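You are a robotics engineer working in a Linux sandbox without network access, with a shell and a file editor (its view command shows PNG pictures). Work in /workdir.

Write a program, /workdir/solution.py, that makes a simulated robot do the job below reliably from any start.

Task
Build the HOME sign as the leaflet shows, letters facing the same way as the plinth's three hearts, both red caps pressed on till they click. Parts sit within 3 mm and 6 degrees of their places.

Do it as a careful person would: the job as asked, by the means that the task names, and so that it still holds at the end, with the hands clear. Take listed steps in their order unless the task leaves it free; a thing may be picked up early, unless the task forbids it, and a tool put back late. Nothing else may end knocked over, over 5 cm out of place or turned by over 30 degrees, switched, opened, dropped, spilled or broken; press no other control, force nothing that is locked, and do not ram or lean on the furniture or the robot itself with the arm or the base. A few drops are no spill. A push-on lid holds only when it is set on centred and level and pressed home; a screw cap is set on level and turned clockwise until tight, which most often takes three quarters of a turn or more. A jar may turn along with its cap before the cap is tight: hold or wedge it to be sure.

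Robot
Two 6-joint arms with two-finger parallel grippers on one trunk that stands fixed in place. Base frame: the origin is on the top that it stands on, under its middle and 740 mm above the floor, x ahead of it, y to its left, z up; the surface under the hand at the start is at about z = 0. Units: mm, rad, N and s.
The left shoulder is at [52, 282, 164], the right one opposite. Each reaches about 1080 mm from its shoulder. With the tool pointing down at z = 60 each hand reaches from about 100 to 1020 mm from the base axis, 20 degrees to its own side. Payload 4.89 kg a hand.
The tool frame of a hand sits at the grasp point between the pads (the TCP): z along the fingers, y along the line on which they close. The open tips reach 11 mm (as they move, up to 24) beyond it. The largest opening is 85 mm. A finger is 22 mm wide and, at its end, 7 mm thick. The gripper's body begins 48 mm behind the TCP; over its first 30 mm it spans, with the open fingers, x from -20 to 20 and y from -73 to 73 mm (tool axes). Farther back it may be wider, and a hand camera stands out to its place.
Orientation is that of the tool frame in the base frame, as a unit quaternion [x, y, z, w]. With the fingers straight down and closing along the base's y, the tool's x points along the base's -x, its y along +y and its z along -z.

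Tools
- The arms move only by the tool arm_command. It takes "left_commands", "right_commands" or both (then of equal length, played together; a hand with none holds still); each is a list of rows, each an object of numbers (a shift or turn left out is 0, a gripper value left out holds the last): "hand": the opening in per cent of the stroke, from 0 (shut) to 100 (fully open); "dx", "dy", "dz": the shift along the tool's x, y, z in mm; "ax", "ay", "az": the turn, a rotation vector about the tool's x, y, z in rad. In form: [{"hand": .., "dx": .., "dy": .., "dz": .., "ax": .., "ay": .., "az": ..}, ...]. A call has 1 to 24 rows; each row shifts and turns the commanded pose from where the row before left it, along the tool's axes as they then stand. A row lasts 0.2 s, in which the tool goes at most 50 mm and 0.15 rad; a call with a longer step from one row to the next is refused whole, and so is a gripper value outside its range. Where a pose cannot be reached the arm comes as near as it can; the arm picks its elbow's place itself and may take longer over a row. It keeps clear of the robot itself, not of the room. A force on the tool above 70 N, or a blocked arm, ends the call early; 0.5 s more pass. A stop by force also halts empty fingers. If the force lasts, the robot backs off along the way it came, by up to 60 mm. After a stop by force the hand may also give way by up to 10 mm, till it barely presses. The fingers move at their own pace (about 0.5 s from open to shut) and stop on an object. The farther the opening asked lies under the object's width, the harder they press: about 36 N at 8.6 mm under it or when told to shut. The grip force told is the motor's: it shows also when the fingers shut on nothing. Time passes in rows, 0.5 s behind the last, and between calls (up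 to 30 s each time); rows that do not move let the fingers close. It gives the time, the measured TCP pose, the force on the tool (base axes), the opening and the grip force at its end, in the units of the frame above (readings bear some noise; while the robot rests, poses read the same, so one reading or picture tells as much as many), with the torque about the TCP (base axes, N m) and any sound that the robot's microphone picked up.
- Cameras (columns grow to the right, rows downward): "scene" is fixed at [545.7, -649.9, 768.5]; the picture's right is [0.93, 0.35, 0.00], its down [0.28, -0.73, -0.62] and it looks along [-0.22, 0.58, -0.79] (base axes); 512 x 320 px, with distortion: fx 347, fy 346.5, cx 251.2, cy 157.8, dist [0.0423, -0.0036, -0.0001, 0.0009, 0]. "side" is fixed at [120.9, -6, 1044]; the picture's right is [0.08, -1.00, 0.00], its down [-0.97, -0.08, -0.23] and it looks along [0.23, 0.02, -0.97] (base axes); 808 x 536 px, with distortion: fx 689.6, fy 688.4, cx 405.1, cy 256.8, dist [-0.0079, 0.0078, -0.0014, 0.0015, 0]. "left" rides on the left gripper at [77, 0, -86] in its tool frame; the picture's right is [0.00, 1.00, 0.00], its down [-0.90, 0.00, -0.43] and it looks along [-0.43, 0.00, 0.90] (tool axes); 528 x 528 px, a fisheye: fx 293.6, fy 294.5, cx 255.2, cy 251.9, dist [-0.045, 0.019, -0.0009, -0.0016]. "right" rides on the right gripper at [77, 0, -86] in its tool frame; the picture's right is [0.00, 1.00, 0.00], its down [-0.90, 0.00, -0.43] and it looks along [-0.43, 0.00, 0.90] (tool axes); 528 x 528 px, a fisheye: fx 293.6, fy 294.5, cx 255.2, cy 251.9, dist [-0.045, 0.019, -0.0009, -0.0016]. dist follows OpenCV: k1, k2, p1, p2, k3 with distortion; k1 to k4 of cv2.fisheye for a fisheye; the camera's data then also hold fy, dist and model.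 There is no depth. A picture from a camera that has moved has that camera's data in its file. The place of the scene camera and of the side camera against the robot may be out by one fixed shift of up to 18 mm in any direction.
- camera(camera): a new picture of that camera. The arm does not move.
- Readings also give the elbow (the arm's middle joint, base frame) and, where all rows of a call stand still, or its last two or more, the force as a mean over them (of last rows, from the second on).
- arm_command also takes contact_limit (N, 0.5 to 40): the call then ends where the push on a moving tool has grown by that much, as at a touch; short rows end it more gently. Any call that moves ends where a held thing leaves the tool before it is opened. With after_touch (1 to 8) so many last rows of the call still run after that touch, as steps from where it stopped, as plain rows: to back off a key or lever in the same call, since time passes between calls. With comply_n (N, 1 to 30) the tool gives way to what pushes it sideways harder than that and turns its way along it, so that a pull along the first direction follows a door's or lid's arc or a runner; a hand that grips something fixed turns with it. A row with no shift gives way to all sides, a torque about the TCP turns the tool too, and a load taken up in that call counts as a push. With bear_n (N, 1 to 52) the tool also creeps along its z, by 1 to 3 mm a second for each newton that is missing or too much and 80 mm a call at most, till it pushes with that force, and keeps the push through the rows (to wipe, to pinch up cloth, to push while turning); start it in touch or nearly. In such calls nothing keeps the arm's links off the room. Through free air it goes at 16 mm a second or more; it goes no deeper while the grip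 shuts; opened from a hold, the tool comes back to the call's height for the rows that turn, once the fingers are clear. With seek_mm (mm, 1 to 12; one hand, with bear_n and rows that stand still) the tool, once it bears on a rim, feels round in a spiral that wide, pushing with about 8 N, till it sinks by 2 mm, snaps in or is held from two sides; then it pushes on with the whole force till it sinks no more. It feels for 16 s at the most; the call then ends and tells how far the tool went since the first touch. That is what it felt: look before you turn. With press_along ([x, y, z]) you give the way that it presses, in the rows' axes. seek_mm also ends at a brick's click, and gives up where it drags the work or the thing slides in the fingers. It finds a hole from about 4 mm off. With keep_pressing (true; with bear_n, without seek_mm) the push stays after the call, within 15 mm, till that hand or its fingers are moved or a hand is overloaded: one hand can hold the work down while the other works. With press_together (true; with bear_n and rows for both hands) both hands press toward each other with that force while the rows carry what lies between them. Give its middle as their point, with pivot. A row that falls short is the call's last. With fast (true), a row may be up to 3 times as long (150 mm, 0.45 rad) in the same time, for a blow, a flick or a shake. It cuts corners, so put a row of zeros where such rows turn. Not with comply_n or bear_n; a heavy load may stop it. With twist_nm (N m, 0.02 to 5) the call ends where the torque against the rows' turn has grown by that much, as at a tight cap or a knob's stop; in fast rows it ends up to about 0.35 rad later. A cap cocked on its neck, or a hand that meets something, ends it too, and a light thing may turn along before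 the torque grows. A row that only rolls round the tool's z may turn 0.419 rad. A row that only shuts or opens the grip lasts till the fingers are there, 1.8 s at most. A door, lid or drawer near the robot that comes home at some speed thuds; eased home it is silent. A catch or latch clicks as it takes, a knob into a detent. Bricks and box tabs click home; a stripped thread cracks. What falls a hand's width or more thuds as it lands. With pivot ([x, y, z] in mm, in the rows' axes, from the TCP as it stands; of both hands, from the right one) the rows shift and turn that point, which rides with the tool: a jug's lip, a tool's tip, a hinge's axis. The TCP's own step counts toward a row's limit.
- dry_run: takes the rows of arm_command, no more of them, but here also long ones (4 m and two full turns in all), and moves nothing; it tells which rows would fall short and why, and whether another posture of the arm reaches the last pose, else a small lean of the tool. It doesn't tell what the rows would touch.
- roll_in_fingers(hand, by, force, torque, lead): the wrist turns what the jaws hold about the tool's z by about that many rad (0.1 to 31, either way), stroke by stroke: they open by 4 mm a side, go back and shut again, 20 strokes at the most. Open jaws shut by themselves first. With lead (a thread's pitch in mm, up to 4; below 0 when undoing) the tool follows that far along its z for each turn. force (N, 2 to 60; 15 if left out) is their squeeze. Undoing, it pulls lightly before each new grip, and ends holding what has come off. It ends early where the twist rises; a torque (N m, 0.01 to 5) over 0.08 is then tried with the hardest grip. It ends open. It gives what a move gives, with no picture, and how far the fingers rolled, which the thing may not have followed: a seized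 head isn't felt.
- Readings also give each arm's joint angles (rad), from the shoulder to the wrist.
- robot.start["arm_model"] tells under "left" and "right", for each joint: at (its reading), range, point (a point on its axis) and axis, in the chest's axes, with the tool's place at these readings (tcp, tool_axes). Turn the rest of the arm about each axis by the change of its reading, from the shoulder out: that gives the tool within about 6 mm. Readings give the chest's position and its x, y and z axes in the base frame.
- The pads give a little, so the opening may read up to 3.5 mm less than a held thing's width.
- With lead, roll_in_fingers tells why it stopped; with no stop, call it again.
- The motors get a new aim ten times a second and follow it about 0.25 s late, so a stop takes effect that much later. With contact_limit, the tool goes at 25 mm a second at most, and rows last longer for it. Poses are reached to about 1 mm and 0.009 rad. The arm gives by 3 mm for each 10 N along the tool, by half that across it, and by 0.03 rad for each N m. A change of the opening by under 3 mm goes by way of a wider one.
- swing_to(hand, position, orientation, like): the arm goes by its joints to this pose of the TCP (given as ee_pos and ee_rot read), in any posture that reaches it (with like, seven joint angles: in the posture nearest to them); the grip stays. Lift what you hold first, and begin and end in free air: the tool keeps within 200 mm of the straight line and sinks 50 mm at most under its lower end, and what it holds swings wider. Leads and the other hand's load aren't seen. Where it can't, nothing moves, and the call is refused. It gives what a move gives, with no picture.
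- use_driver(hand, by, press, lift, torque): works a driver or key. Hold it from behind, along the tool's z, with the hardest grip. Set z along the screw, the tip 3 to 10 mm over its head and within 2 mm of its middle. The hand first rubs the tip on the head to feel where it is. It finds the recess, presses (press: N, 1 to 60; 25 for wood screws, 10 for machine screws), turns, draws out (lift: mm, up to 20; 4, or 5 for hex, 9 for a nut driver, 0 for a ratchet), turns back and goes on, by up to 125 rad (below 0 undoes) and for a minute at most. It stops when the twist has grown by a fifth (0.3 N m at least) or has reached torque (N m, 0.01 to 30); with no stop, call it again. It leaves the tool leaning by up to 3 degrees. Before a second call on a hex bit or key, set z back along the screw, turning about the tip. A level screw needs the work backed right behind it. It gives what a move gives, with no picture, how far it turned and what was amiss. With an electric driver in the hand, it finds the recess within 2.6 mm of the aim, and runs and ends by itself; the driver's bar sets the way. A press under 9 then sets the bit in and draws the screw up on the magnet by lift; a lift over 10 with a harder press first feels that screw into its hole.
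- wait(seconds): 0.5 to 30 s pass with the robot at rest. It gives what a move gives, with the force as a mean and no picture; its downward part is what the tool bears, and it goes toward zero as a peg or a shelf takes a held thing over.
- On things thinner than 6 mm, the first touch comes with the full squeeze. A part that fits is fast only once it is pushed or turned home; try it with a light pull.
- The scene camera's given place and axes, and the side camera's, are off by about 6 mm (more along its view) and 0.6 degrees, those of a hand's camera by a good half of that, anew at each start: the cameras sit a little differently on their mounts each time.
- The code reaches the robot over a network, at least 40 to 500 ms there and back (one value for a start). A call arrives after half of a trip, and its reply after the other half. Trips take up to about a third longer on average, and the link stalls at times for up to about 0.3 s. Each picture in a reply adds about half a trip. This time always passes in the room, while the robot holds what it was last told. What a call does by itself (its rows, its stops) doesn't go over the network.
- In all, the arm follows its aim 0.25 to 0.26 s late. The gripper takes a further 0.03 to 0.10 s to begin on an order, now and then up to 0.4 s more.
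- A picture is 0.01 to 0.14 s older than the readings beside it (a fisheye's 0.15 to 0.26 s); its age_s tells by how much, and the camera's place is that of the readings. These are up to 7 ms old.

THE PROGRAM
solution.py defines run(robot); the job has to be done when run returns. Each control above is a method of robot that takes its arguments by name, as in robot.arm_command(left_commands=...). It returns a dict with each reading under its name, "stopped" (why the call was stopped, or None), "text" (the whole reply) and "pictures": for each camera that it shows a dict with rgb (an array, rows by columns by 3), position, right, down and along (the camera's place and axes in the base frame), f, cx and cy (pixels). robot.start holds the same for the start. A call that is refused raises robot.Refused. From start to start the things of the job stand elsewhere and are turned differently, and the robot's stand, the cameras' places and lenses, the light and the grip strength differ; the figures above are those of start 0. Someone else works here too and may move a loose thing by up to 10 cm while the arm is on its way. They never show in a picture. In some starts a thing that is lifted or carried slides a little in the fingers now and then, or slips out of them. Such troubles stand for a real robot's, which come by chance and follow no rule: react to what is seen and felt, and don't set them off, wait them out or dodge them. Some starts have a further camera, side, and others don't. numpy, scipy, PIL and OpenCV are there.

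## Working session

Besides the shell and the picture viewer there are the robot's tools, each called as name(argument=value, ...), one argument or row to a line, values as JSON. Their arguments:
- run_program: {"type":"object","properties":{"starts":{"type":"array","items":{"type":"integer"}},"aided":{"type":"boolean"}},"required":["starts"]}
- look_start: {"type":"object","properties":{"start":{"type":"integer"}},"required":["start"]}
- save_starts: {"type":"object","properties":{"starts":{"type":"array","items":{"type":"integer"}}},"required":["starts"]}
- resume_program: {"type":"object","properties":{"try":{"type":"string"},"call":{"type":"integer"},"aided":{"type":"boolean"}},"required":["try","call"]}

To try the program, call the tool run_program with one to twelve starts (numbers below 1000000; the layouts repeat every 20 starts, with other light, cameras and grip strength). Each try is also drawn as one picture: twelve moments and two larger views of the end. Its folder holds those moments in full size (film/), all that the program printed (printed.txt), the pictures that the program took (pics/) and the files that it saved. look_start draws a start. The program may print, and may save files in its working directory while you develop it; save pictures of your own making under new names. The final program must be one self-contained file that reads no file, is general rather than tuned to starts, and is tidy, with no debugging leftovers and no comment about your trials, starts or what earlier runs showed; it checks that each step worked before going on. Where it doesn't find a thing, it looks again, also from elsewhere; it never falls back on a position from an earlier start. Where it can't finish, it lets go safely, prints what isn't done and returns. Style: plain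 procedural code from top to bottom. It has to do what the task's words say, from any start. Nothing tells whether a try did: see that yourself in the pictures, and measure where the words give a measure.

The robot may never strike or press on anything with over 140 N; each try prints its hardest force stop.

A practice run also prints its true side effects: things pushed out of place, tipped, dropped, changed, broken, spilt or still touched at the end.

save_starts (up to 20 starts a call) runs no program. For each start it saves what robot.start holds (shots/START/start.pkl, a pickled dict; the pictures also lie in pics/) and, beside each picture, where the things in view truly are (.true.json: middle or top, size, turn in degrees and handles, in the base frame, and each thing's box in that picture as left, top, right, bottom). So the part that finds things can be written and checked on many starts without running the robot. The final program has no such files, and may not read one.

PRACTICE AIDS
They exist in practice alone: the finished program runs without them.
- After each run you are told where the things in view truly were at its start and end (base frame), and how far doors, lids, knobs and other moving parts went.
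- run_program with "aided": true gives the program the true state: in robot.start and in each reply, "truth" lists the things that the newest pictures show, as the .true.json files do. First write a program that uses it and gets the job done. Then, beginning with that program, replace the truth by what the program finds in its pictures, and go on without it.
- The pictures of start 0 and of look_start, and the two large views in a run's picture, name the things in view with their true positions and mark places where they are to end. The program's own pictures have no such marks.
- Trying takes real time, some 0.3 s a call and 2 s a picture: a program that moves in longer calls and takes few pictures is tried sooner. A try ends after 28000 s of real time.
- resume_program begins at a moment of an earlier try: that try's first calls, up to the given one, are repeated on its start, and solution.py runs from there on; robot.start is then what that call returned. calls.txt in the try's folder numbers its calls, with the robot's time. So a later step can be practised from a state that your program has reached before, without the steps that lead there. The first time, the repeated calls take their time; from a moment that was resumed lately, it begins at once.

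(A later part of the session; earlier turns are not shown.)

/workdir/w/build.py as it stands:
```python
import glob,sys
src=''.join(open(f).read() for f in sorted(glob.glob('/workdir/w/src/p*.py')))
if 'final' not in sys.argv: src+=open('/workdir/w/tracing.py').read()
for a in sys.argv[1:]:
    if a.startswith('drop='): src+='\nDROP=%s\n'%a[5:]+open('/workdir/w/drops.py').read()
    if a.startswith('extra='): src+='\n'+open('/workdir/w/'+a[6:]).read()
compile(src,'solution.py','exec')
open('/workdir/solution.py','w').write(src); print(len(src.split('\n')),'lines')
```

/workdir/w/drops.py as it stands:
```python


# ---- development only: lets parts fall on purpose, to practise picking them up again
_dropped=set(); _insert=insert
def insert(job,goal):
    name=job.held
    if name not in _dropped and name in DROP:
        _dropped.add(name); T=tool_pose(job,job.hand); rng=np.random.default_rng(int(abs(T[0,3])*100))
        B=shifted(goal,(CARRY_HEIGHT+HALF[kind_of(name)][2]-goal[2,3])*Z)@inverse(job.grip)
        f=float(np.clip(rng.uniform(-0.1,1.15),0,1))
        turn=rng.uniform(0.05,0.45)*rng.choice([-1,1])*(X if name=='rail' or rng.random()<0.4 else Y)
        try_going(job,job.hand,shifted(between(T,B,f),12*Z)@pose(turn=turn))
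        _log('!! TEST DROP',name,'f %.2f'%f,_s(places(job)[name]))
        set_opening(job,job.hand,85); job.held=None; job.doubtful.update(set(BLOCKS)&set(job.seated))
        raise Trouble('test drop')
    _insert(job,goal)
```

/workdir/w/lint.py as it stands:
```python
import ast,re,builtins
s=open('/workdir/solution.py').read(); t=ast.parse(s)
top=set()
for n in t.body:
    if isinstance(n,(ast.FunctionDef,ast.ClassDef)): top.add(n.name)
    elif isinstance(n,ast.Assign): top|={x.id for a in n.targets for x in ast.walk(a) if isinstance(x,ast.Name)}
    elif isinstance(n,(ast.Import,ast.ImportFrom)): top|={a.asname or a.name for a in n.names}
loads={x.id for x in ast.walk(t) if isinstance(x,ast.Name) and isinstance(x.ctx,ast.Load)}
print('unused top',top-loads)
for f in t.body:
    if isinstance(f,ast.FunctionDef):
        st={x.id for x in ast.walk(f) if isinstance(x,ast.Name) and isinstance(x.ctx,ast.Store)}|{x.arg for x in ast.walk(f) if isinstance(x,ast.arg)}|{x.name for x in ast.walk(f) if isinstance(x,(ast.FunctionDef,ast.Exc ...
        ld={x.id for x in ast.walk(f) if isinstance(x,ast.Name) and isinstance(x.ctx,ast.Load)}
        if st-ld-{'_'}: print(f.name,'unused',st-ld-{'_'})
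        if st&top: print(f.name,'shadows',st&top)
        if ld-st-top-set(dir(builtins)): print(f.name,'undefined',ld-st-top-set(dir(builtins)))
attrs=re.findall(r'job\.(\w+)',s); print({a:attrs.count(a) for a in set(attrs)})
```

```bash
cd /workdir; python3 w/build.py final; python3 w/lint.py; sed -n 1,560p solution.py
```

```text
1744 lines
unused top {'run'}
{'studied': 10, 'doubtful': 8, 'ups': 2, 'snapped': 2, 'views': 3, 'held': 27, 'width': 7, 'things': 46, 'heading': 2, 'calibrated': 6, 'missed': 4, 'proofread': 2, 'reading': 12, 'chances': 5, 'mount': 7, 'arm': 6, 'seated': 16, 'clicked': 10, 'hand': 45, 'robot': 7, 'white': 3, 'grip': 14}
"""Builds the HOME sign: four letter blocks onto the plinth's dowels, then the rail, then two caps.

Everything is measured with the hand cameras. Poses are 4x4 matrices in the base frame; mm and rad.
A thing's own frame has z up along its hole; the letter, and the plinth's hearts, face its -y.
"""
import functools
import itertools
import re
from types import SimpleNamespace

import cv2
import numpy as np
from scipy.spatial.transform import Rotation

HANDS = ("left", "right")
SIDE = {"left": 1.0, "right": -1.0}
X, Y, Z = np.eye(3)


class Trouble(Exception):
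    """A step did not work out; the job looks at the table again and has another go."""


# ---------------------------------------------------------------- poses

def pose(p=(0, 0, 0), turn=np.eye(3)):
    """A pose from a position and a rotation vector or matrix."""
    T = np.eye(4)
    turn = np.asarray(turn, float)
    T[:3, :3] = turn if turn.ndim == 2 else cv2.Rodrigues(turn.reshape(3, 1))[0]
    T[:3, 3] = p
    return T


def inverse(T):
    return pose(-T[:3, :3].T @ T[:3, 3], T[:3, :3].T)


def apply(T, points):
    return np.asarray(points, float) @ T[:3, :3].T + T[:3, 3]


def shifted(T, by):
    return pose(T[:3, 3] + by, T[:3, :3])


def rotation_vector(R):
    return Rotation.from_matrix(R).as_rotvec()


def apart(A, B):
    """Distance and angle between two poses."""
    return np.linalg.norm(A[:3, 3] - B[:3, 3]), np.linalg.norm(rotation_vector(A[:3, :3].T @ B[:3, :3]))


def unit(v):
    return v / np.maximum(np.linalg.norm(v, axis=-1, keepdims=True), 1e-9)


def pointing_down(p, yaw=0.0, lean=0.0):
    """A tool pose with the fingers down, leaned about their closing line; at yaw 0 the camera is on the near side."""
    return pose(p, yaw * Z) @ pose(turn=(np.pi + lean) * Y)


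# ---------------------------------------------------------------- arms

def read_arm(start):
    """Link lengths and joint ranges of the left arm; the right one is its mirror image."""
    model = start["arm_model"]["left"]
    base, shoulder, _, elbow, wrist1, wrist2, wrist3 = np.array(model["point"])
    across, ahead, along = np.array([model["axis"][1], model["axis"][5], model["tool_axes"][2]])

    def in_plane(v):
        return np.linalg.norm(v - (v @ across) * across)

    limits = np.delete(model["range"], 2, axis=0)
    limits[2, 1] = 2.78   # an elbow folded farther brings the wrist against the shoulder
    return SimpleNamespace(base=base + start["chest position"], upper=in_plane(elbow - shoulder),
                           fore=in_plane(wrist1 - elbow), offset=abs((wrist2 - base) @ across),
                           wrist=abs((wrist3 - wrist2) @ ahead), tool=(model["tcp"] - wrist2) @ along, limits=limits)


def mirrored(hand, T):
    M = np.diag([1, SIDE[hand], 1, 1])
    return M @ T @ M


def forward(arm, hand, q):
    """The tool pose at these six joint angles."""
    T = pose(arm.base, -q[0] * Z) @ pose(turn=q[1] * Y) @ pose(arm.upper * Z, q[2] * Y)
    T = T @ pose(arm.fore * Z, -q[3] * Y) @ pose((arm.wrist, -arm.offset, 0), (q[4] - np.pi / 2) * X)
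    return mirrored(hand, T @ pose(-arm.tool * Z, q[5] * Z) @ pose(turn=np.pi * Y))


def joints(arm, hand, T, margin=0.0):
    """The joint angles for a tool pose, elbow up, or None where it is out of range."""
    T = mirrored(hand, T)
    x, z = T[:3, 0], T[:3, 2]
    centre = T[:3, 3] - arm.tool * z - arm.base
    radius = np.hypot(centre[0], centre[1])
    if radius < arm.offset + 20:
        return None
    heading = np.arctan2(centre[1], centre[0]) + np.arcsin(arm.offset / radius)
    ahead = np.array([np.cos(heading), np.sin(heading), 0])
    across = np.array([-ahead[1], ahead[0], 0])
    axis = unit(np.cross(z, across))
    wrist = centre - arm.wrist * axis
    out, up = wrist @ ahead, wrist[2]
    bend = (out ** 2 + up ** 2 - arm.upper ** 2 - arm.fore ** 2) / (2 * arm.upper * arm.fore)
    if abs(bend) > 1 - margin:
        return None
    elbow = np.arccos(np.clip(bend, -1, 1))
    shoulder = np.arctan2(out, up) - np.arctan2(arm.fore * np.sin(elbow), arm.upper + arm.fore * bend)
    q = np.array([-heading, shoulder, elbow, shoulder + elbow - np.arctan2(-axis[2], axis @ ahead),
                  np.pi / 2 + np.arctan2(z @ across, z @ np.cross(across, axis)),
                  np.arctan2(np.cross(z, axis) @ x, -axis @ x)])
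    return q if np.all((q > arm.limits[:, 0] + margin) & (q < arm.limits[:, 1] - margin)) else None


def tool_pose(job, hand):
    return pose(job.reading[hand + "_ee_pos"], Rotation.from_quat(job.reading[hand + "_ee_rot"]).as_matrix())


def opening(job, hand):
    return job.reading[hand + "_grip_width"]


def rows_through(poses):
    rows = []
    for A, B in zip(poses, poses[1:]):
        step = inverse(A) @ B
        values = [*step[:3, 3], *rotation_vector(step[:3, :3])]
        rows.append(dict(zip(("dx", "dy", "dz", "ax", "ay", "az"), map(float, values))))
    return rows


def between(A, B, s):
    turn = rotation_vector(A[:3, :3].T @ B[:3, :3])
    return pose((1 - s) * A[:3, 3] + s * B[:3, 3], A[:3, :3]) @ pose(turn=s * turn)


def eased(poses, step):
    """Poses one row apart along a chain of poses, slow at both ends."""
    legs = [apart(A, B) for A, B in zip(poses, poses[1:])]
    marks = np.cumsum([0] + [max(distance / step, angle / 0.14, 1e-6) for distance, angle in legs])
    count = int(np.ceil(marks[-1] + 2)) if marks[-1] > 0.3 else 1
    speed = np.minimum(1, np.minimum(np.arange(count) + 1, count - np.arange(count)) / 3)
    out = [poses[0]]
    for at in np.cumsum(speed) / speed.sum() * marks[-1]:
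        i = min(np.searchsorted(marks, at) - 1, len(legs) - 1)
        out.append(between(poses[i], poses[i + 1], (at - marks[i]) / (marks[i + 1] - marks[i])))
    return out


def command(job, hand, rows, **options):
    """Plays the rows and tells why they were stopped, or None."""
    for first in range(0, len(rows), 24):
        try:
            job.reading = job.robot.arm_command(**{hand + "_commands": rows[first:first + 24]}, **options)
        except job.robot.Refused as refusal:
            raise Trouble(f"the {hand} arm refused a move: {refusal}")
        heard = job.reading["text"].partition("heard:")[2].partition("\n")[0]
        for sound in re.findall("snap|click|pop", heard):
            job.clicked = sound != "pop"   # a cap pops as it comes loose again
        if job.reading["stopped"] or "out of reach" in job.reading["text"]:
            break
    return job.reading["stopped"]


def follow(job, hand, poses, step=45.0):
    """Moves through free air along the poses."""
    for chain in (list(poses), [poses[-1]]):
        stopped = command(job, hand, rows_through(eased([tool_pose(job, hand)] + chain, step)) + [{"dx": 0.0}])
        distance, angle = apart(tool_pose(job, hand), poses[-1])
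        if not stopped and distance < 12 and angle < 0.06:
            return
        if stopped or distance > 30:
            break
    raise Trouble(f"the {hand} hand did not arrive: {stopped or 'it fell short'}")


def set_opening(job, hand, width):
    command(job, hand, [{"hand": float(np.clip(width / 0.85, 0, 100))}])


def sweep(arm, hand, A, B, straight):
    """Poses from A to B, in a line or round the arm's base, with the wrist turning the way that its range allows."""
    qa, qb = joints(arm, hand, A, -0.01), joints(arm, hand, B)
    if qa is None or qb is None:
        return [B]
    count = int(max(apart(A, B)[0] / 70, np.abs(qa - qb).max() / 0.45)) + 1
    poses = []
    for s in np.arange(1, count) / count:
        T = forward(arm, hand, (1 - s) * qa + s * qb)
        line = (1 - s) * A[:3, 3] + s * B[:3, 3]
        T[:3, 3] = line if straight else (T[0, 3], T[1, 3], line[2])
        poses.append(T)
    return poses + [B]


def rehearse(job, hand, poses):
    """What the robot says about the arm following these poses without meeting itself."""
    picks = np.unique(np.linspace(0, len(poses) - 1, 24).round().astype(int))
    try:
        rows = rows_through([tool_pose(job, hand)] + [poses[i] for i in picks])
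        return job.robot.dry_run(**{hand + "_commands": rows})["text"]
    except job.robot.Refused as refusal:
        return f"would fall short: {refusal}"


def parking_pose(arm, hand):
    """High up and turned inward, which swings the shoulder back out of the other arm's way."""
    return forward(arm, hand, np.array([0.44, -0.2, 1.0, 0.8, np.pi / 2, 0.44]))


# ---------------------------------------------------------------- the kit

BLOCKS = {"H block": -78.0, "heart block": -26.0, "M block": 26.0, "E block": 78.0}   # dowel's x on the plinth
CAPS = ("first cap", "second cap")
PARTS = (*BLOCKS, "rail", *CAPS)
TRAYS = ("first tray", "second tray")
COLOUR = {"plinth": "brown", "H block": "black", "heart block": "white", "M block": "blue", "E block": "purple",
          "rail": "brown", "first cap": "red", "second cap": "red", "first tray": "green", "second tray": "green"}
HALF = {"plinth": (120, 42.5, 15), "block": (22, 22, 22), "rail": (108, 13, 6), "cap": (11, 11, 10.5),
        "tray": (140, 160, 8)}
HALF = {kind: np.array(half, float) for kind, half in HALF.items()}
REST_HEIGHT = {"plinth": 19.0, "block": 24.5, "rail": 15.0, "cap": 13.0, "tray": 8.0}   # of the middle, roughly
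EDGE_RADIUS = {"plinth": 1.2, "block": 0.8, "rail": 0.7, "tray": 0.5}
HOLES = {"block": [(0.0, 4.75)], "rail": [(-78.0, 4.95), (78.0, 4.95)], "cap": [(0.0, 4.05)]}   # x and radius
STROKES = {"H block": (6.5, [[(-9, -14), (-9, 14)], [(9, -14), (9, 14)], [(-9, 0), (9, 0)]]),   # pen width, lines
           "heart block": (16, [[(-8, 6), (0, -5), (8, 6)]]),
           "M block": (6.5, [[(-12, -14), (-12, 13), (0, -6), (12, 13), (12, -14)]]),
           "E block": (6.5, [[(8, 13), (-9, 13), (-9, -13), (8, -13)], [(-9, 0), (7, 0)]]),
           "plinth": (8, [[(x - 3.5, 2.5), (x, -2.5), (x + 3.5, 2.5)] for x in (-26, 0, 26)])}
DOWEL_RADIUS = 4.0
TRAY_FLOOR, TRAY_RIM = 5.0, 4.5
LEAFLET_WIDTH, LEAFLET_LENGTH, LEAFLET_SLOPE = 420.0, 322.0, np.radians(55)
CAMERA_MOUNT = pose((77, 0, -86), [[0, -0.9026, -0.4305], [1, 0, 0], [0, -0.4305, 0.9026]])


def kind_of(name):
    return name.split()[-1]


def dowel_tip(x):
    """Height of a dowel's tip over the plinth's middle: the outer two are long."""
    return 80.0 if abs(x) > 50 else 45.0


def box(T, low, high):
    """A box between two corners given in the frame T, as its pose and half size."""
    low, high = np.array(low, float), np.array(high, float)
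    return T @ pose((low + high) / 2), np.abs(high - low) / 2


ROBOT_BODY = [box(pose(), (-100, -50, 0), (50, 50, 25)), box(pose(), (-60, -30, 0), (30, 30, 1100))] \
    + [box(pose((60, y, 0)), (-85, -85, 0), (85, 85, 230)) for y in (-420, 420)]


def solids(name, T):
    """A thing as a list of boxes."""
    kind = kind_of(name)
    if kind == "leaflet":
        depth, half = LEAFLET_LENGTH * np.cos(LEAFLET_SLOPE), LEAFLET_WIDTH / 2
        return [box(T @ pose(turn=-LEAFLET_SLOPE * Y), (0, -half, -150), (LEAFLET_LENGTH, half, 0)),
                box(T, (depth + 15, -1500, 0), (depth + 300, 1500, 1500))]   # the wall behind it
    hx, hy, hz = HALF[kind]
    if kind == "tray":
        boxes = [box(T, (-hx, -hy, -hz), (hx, hy, TRAY_FLOOR - hz))]
        for s in (-1, 1):   # the rims, and the two ribs that a tray may have
            boxes += [box(T, (s * hx, -hy, -hz), (s * (hx - TRAY_RIM), hy, hz)),
                      box(T, (-hx, s * hy, -hz), (hx, s * (hy - TRAY_RIM), hz)),
                      box(T, (s * 41, -50, -hz), (s * 49, 50, 5))]
        return boxes
    boxes = [(T, HALF[kind])]
    if kind == "plinth":
        r = DOWEL_RADIUS
        boxes += [box(T, (x - r, -r, hz), (x + r, r, dowel_tip(x))) for x in BLOCKS.values()]
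    return boxes


def seats(name):
    """The poses on the plinth in which a part is in its place."""
    if name in BLOCKS:
        return [pose((BLOCKS[name], 0, 37))]
    if name == "rail":
        return [pose((0, 0, 65), turn) for turn in Rotation.create_group("D2").as_matrix()]
    return [pose((x, 0, 82.3), yaw * Z) for x in (-78, 78) for yaw in np.arange(24) * np.pi / 12]


def finger_reach(width):
    """How far the fingertips stand out beyond the TCP: they swing on links as they close."""
    return np.sqrt(57.15 ** 2 - (width / 2 - 4.9) ** 2) - 32.3


def finger_solids(T, width):
    """The fingers and the gripper's front as boxes."""
    y, tip = width / 2, finger_reach(width)
    boxes = [box(T, (-20, -73, -78), (20, 73, -53))]
    for s in (-1, 1):
        boxes += [box(T, (-11, s * y, tip - 38), (11, s * (y + 7.5), tip)),
                  box(T, (-11, s * (y + 7), tip - 38), (11, s * (y + 14), tip - 13)),
                  box(T, (-19, s * (y - 2), -48), (19, s * (y + 31), tip - 40))]
    return boxes


def hand_solids(T, width):
    """The whole hand as boxes: fingers, body, camera and the case on the far side."""
    return finger_solids(T, width) + [box(T, (-42, -45, -245), (42, 45, -70)), box(T, (40, -24, -130), (104, 24, -66)),
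                                      box(T, (-85, -30, -150), (-40, 30, -80))]


def arm_solids(arm, hand, q):
    """Upper arm, forearm and wrist as boxes."""
    upper = pose(arm.base, -q[0] * Z) @ pose(turn=q[1] * Y)
    fore = upper @ pose(arm.upper * Z, q[2] * Y)
    wrist = fore @ pose(arm.fore * Z, -q[3] * Y)
    boxes = [box(upper, (-60, -200, -40), (60, -75, arm.upper + 60)),
             box(fore, (-55, -75, -60), (55, 55, arm.fore + 45)),
             box(wrist, (-50, -arm.offset - 45, -50), (arm.wrist + 45, 0, 50))]
    return [(mirrored(hand, T), half) for T, half in boxes]


def stacked(boxes):
    poses = np.array([T for T, _ in boxes])
    return poses[:, :3, :3], poses[:, :3, 3], np.array([half for _, half in boxes])


def extent(boxes):
    """The lowest and the highest x, y and z of the boxes."""
    R, centre, half = stacked(boxes)
    reach = (np.abs(R) @ half[:, :, None])[:, :, 0]
    return (centre - reach).min(0), (centre + reach).max(0)


def behind(eye, points, boxes, grow):
    """Which points the boxes hide from the eye."""
    R, centre, half = stacked(boxes)
    start = (eye - centre)[:, None] @ R
    way = (points - eye)[None] @ R
    way = np.where(np.abs(way) < 1e-9, 1e-9, way)
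    reach = (half[:, None] + grow) * np.sign(way)
    enter, leave = ((-reach - start) / way).max(2), ((reach - start) / way).min(2)
    return np.any((enter < leave) & (enter < 1) & (leave > 0), axis=0)


def gaps(first, second):
    """The room between each box of one list and each of another, along their best separating axis."""
    (Ra, ca, ha), (Rb, cb, hb) = stacked(first), stacked(second)
    a, b = np.broadcast_arrays(Ra.transpose(0, 2, 1)[:, None], Rb.transpose(0, 2, 1)[None])
    crossed = np.cross(a[:, :, :, None], b[:, :, None]).reshape(len(ca), len(cb), 9, 3)
    axes = np.concatenate([a, b, unit(crossed + 1e-7 * Z)], axis=2)
    spans = np.abs(axes @ Ra[:, None]) @ ha[:, None, :, None] + np.abs(axes @ Rb[None]) @ hb[None, :, :, None]
    return (np.abs(axes @ (cb[None] - ca[:, None])[..., None]) - spans).max(axis=(2, 3))


def circle(angles):
    return np.stack([np.cos(angles), np.sin(angles), 0 * angles], axis=1)


def cap_surface():
    rise = np.linspace(0, np.pi / 2, 10)
    profile = [(10.8, -10.5)] + list(zip(10.9 * np.cos(rise), 0.5 + 9.7 * np.sin(rise)))
    return np.vstack([r * circle(np.linspace(0, 2 * np.pi, 36, endpoint=False)) + z * Z for r, z in profile])


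CAP_SURFACE = cap_surface()


def cap_outline(eye):
    ahead = unit(-eye)
    aside = unit(np.cross(ahead, X if abs(ahead[0]) < 0.8 else Y))
    rays = CAP_SURFACE - eye
    flat = np.stack([rays @ aside, rays @ np.cross(ahead, aside)], axis=1) / (rays @ ahead)[:, None]
    hull = cv2.convexHull((1000 * flat).astype(np.float32), returnPoints=False)[:, 0]
    hull = np.append(hull, hull[0])
    length = np.append(0, np.cumsum(np.linalg.norm(np.diff(flat[hull], axis=0), axis=1)))
    at = np.linspace(0, length[-1], 48, endpoint=False)
    points = np.stack([np.interp(at, length, c) for c in CAP_SURFACE[hull].T], axis=1)
    return [(points, np.roll(points, -1, 0) - np.roll(points, 1, 0), True)]


def box_outline(half, radius, eye, spacing):
    parts = []
    for along in range(3):
        a, b, c = np.roll(np.eye(3), -along, axis=0)
        steps = np.linspace(-1, 1, max(2, int(2 * half[along] / spacing))) * (half[along] - 3)
        for m, n in itertools.product((b, -b), (c, -c)):
            middle = (m + n) * (half - radius)
            sight = unit(eye - middle)
            facing = [(unit(eye - face * half) @ face, 2 * np.abs(other) @ half) for face, other in ((m, n), (n, m))]
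            seen = [cosine > 0 for cosine, _ in facing]
            if all(seen) and min(cosine * depth for cosine, depth in facing) > 0.014 * np.linalg.norm(eye):
                out = unit(m + n)
            elif any(seen) and not all(seen):
                out = unit(np.cross(a, sight))
                out = out * np.sign(out @ (m + n))
            else:
                continue
            parts.append((middle + radius * out + steps[:, None] * a, np.tile(a, (len(steps), 1)), not all(seen)))
    return parts


def outline(kind, eye):
    """A thing's edges as seen from the eye, in the thing's frame: points, directions, and which are its contour."""
    half = HALF[kind]
    if kind == "cap":
        parts = cap_outline(eye)
    else:
        parts = box_outline(half, EDGE_RADIUS[kind], eye, {"block": 3, "tray": 10}.get(kind, 5))
    if kind == "tray":
        parts = [part for part in parts if part[2]]
    if (-eye[2] if kind == "cap" else abs(eye[2])) - half[2] > 0.35 * np.linalg.norm(eye):
        ring = circle(np.linspace(0, 2 * np.pi, 16, endpoint=False))
        for x, radius in HOLES.get(kind, []):
            parts.append((radius * ring + (x, 0, np.sign(eye[2]) * half[2]), np.cross(Z, ring), False))
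    if kind == "plinth":
        for x in BLOCKS.values():
            away = unit((x * X - eye) * (1, 1, 0))
            heights = np.arange(dowel_tip(x) - 4, half[2] + 6, -4)
            for side in (np.cross(Z, away), np.cross(away, Z)):
                parts.append((x * X + DOWEL_RADIUS * side + heights[:, None] * Z, np.tile(Z, (len(heights), 1)), False))
            rim = circle(np.arctan2(away[1], away[0]) + np.linspace(-0.9, 0.9, 7))
            parts.append((3.3 * rim + (x, 0, dowel_tip(x)), np.cross(Z, rim), False))
    return (np.vstack([p[0] for p in parts]), unit(np.vstack([p[1] for p in parts])),
            np.concatenate([np.full(len(p[0]), p[2]) for p in parts]))



# ---------------------------------------------------------------- pictures

def make_view(job, hand, shot):
    """A hand camera's picture, freed of its colour cast, with all that is needed to measure in it."""
    axes = np.column_stack([shot["right"], shot["down"], shot["along"]])
    rgb = cv2.GaussianBlur(np.asarray(shot["rgb"], np.float32), (0, 0), 0.6)
    if hand not in job.white:
        job.white[hand] = white_balance(rgb)
    lit = cv2.erode((cv2.blur(rgb.max(2), (5, 5)) > 12).astype(np.uint8), np.ones((9, 9), np.uint8))
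    lit = cv2.fillConvexPoly(np.zeros_like(lit), cv2.convexHull(cv2.findNonZero(lit)), 1)
    lit = cv2.erode(lit, np.ones((7, 7), np.uint8), borderValue=0)
    rgb = rgb / job.white[hand]
    level = np.percentile(rgb[:rgb.shape[0] // 2, :, 1][lit[:rgb.shape[0] // 2] > 0], 65)
    rgb = rgb * np.float32(150 / level)
    return SimpleNamespace(hand=hand, given=pose(shot["position"], Rotation.from_matrix(axes).as_matrix()),
                           lens=shot, rgb=rgb, lit=lit, colours=colour_maps(rgb), greenness=greenness(rgb),
                           fingers=finger_solids(tool_pose(job, hand), opening(job, hand)))


def white_balance(rgb):
    """The colour cast of a picture that shows mostly the grey table."""
    pixels = rgb[:rgb.shape[0] // 2:3, ::3].reshape(-1, 3)
    pixels = pixels[(pixels.min(1) > 40) & (pixels.max(1) < 245)]
    tint = np.log(pixels[:, [0, 2]] / pixels[:, [1]])
    tint = tint[(np.abs(tint[:, 0] - tint[:, 1]) < 0.4) & (np.abs(tint.sum(1)) < 0.5)]
    tint = tint[tint.sum(1) > np.percentile(tint.sum(1), 85) - 0.15]   # leaves out the green trays
    red, blue = np.exp(np.median(tint, axis=0))
    return np.array([red, 1, blue], np.float32)


def ramp(values, zero, one):
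    return np.clip((values - zero) / (one - zero), 0, 1)


def greenness(rgb):
    logs = np.log(cv2.GaussianBlur(rgb, (0, 0), 0.8) + 8)
    return 60 * ramp(logs[..., [1]] - logs[..., [0, 2]], 0.01, 0.13)


def colour_maps(rgb):
    """For each colour of the kit, how much each pixel looks like it, from 0 to 1."""
    logs = np.log(cv2.GaussianBlur(rgb, (0, 0), 0.6) + 8)
    red, blue, light = logs[..., 0] - logs[..., 1], logs[..., 2] - logs[..., 1], logs.max(2) - np.float32(np.log(158))
    cool = cv2.GaussianBlur(blue - red, (0, 0), 1.0)   # the white block is a little bluer than the table
    white = ramp(cool, 0.025, 0.05) * ramp(cool, 0.17, 0.12) * ramp(light, -0.65, -0.4) + ramp(light, 0.35, 0.45)
    red_paint = ramp(red, 0.45, 0.75)
    return {"green": ramp(red, -0.03, -0.07) * ramp(blue, -0.02, -0.06),
            "brown": ramp(red, 0.04, 0.09) * ramp(blue, -0.01, -0.06) * ramp(red, 0.7, 0.5),
            "blue": ramp(red, -0.06, -0.12) * ramp(blue, 0.08, 0.14),
            "purple": ramp(red, -0.06, 0.0) * ramp(blue, 0.16, 0.26) * ramp(red - blue, 0.15, 0.0),
            "red": red_paint,
            "black": ramp(light, -0.5, -0.75) * ramp(np.abs(red), 0.17, 0.1) * ramp(np.abs(blue - 0.06), 0.2, 0.13),
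            "white": np.minimum(1, white * ramp(np.abs(red), 0.09, 0.06) + 0.6 * red_paint)}   # with its heart


def camera_pose(job, view):
    return view.given @ job.mount[view.hand]


def distorted(lens, angle):
    return angle * np.polyval([*lens["dist"][3::-1], 1], angle * angle)


def project(lens, camera, points):
    """Pixels of points in a fisheye picture."""
    local = (points - camera[:3, 3]) @ camera[:3, :3]
    off_axis = np.maximum(np.hypot(local[..., 0], local[..., 1]), 1e-9)
    scale = distorted(lens, np.minimum(np.arctan2(off_axis, local[..., 2]), 1.5)) / off_axis
    return local[..., :2] * scale[..., None] * (lens["f"], lens["fy"]) + (lens["cx"], lens["cy"])


def onto_plane(lens, camera, pixels, height):
    """Where the rays through these pixels meet a level plane."""
    flat = (pixels - (lens["cx"], lens["cy"])) / (lens["f"], lens["fy"])
    angles = np.linspace(0, 1.5, 200)
    angle = np.interp(np.linalg.norm(flat, axis=1), distorted(lens, angles), angles)
    rays = np.column_stack([unit(flat) * np.sin(angle)[:, None], np.cos(angle)]) @ camera[:3, :3].T
    return camera[:3, 3] + rays * ((height - camera[2, 3]) / np.minimum(rays[:, 2], -0.01))[:, None]


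def sample(image, pixels, method=cv2.INTER_LINEAR):
    """The image's values at a table of pixels."""
    return cv2.remap(image, pixels.astype(np.float32), None, method)


def places(job):
    """The poses of all things whose place is known: lying about, seated on the plinth or held."""
    known = dict(job.things)
    if "plinth" in known:
        known.update({name: known["plinth"] @ T for name, T in job.seated.items()})
    if job.held:
        known[job.held] = tool_pose(job, job.hand) @ job.grip
    return known


def visible(job, view, points, name=None, grow=1.5):
    """Which points show in the picture: inside it, and not behind the fingers or a known thing other than name."""
    camera = camera_pose(job, view)
    boxes = view.fingers + ROBOT_BODY
    for other, T in places(job).items():
        if other != name and kind_of(other) != "tray":
            boxes += solids(other, T)
    inside = sample(view.lit, project(view.lens, camera, points)[None], cv2.INTER_NEAREST)[0] > 0
    return inside & ~behind(camera[:3, 3], points, boxes, grow)


# ---------------------------------------------------------------- finding and measuring

# How far a thing may be from a guess, in x, y, z and in turns about them.
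ON_TABLE = (20, 20, 0.05, 0.0002, 0.0002, 0.5)
UPRIGHT = (20, 20, 2, 0.01, 0.01, 0.5)
ANYHOW = (20, 20, 10, 0.3, 0.3, 0.5)
ROUGHLY = (20, 20, 6, 0.012, 0.012, 0.5)   # as seen by a camera that is not calibrated yet
IN_PLACE = (0.5, 0.5, 0.05, 0.0002, 0.0002, 0.005)
LEVELS = (0, 32, 76, 88)   # on which a part may come to rest: table, plinth, seated blocks, seated rail
LEAST_COLOUR = {"plinth": 0.3, "tray": 0.4, "block": 0.15, "rail": 0.5, "cap": 0.5}


def edge_matches(job, view, name, T, reach):
    """Pairs the visible outline of a thing at T with the picture's edges that lie within reach pixels of it."""
    camera = camera_pose(job, view)
    points, ways, contour = outline(kind_of(name), apply(inverse(T), camera[:3, 3]))
    pixels = project(view.lens, camera, apply(T, points))
    tangent = unit(project(view.lens, camera, apply(T, points + 0.5 * ways)) - pixels)
    normal = tangent[:, ::-1] * (1, -1)
    offsets = np.arange(-reach - 1, reach + 1.01, 0.25)
    across = pixels[:, None] + offsets[:, None] * normal[:, None]
    image = view.greenness if name in TRAYS else view.rgb   # a rim has many edges side by side, but only one of colour
    profile = sum(sample(image, across + s * tangent[:, None], cv2.INTER_CUBIC) for s in (-0.8, 0.8)) / 2
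    slope = np.linalg.norm(profile[:, 4:] - profile[:, :-4], axis=2)
    before, here, after, offsets = slope[:, :-4], slope[:, 2:-2], slope[:, 4:], offsets[4:-4]
```

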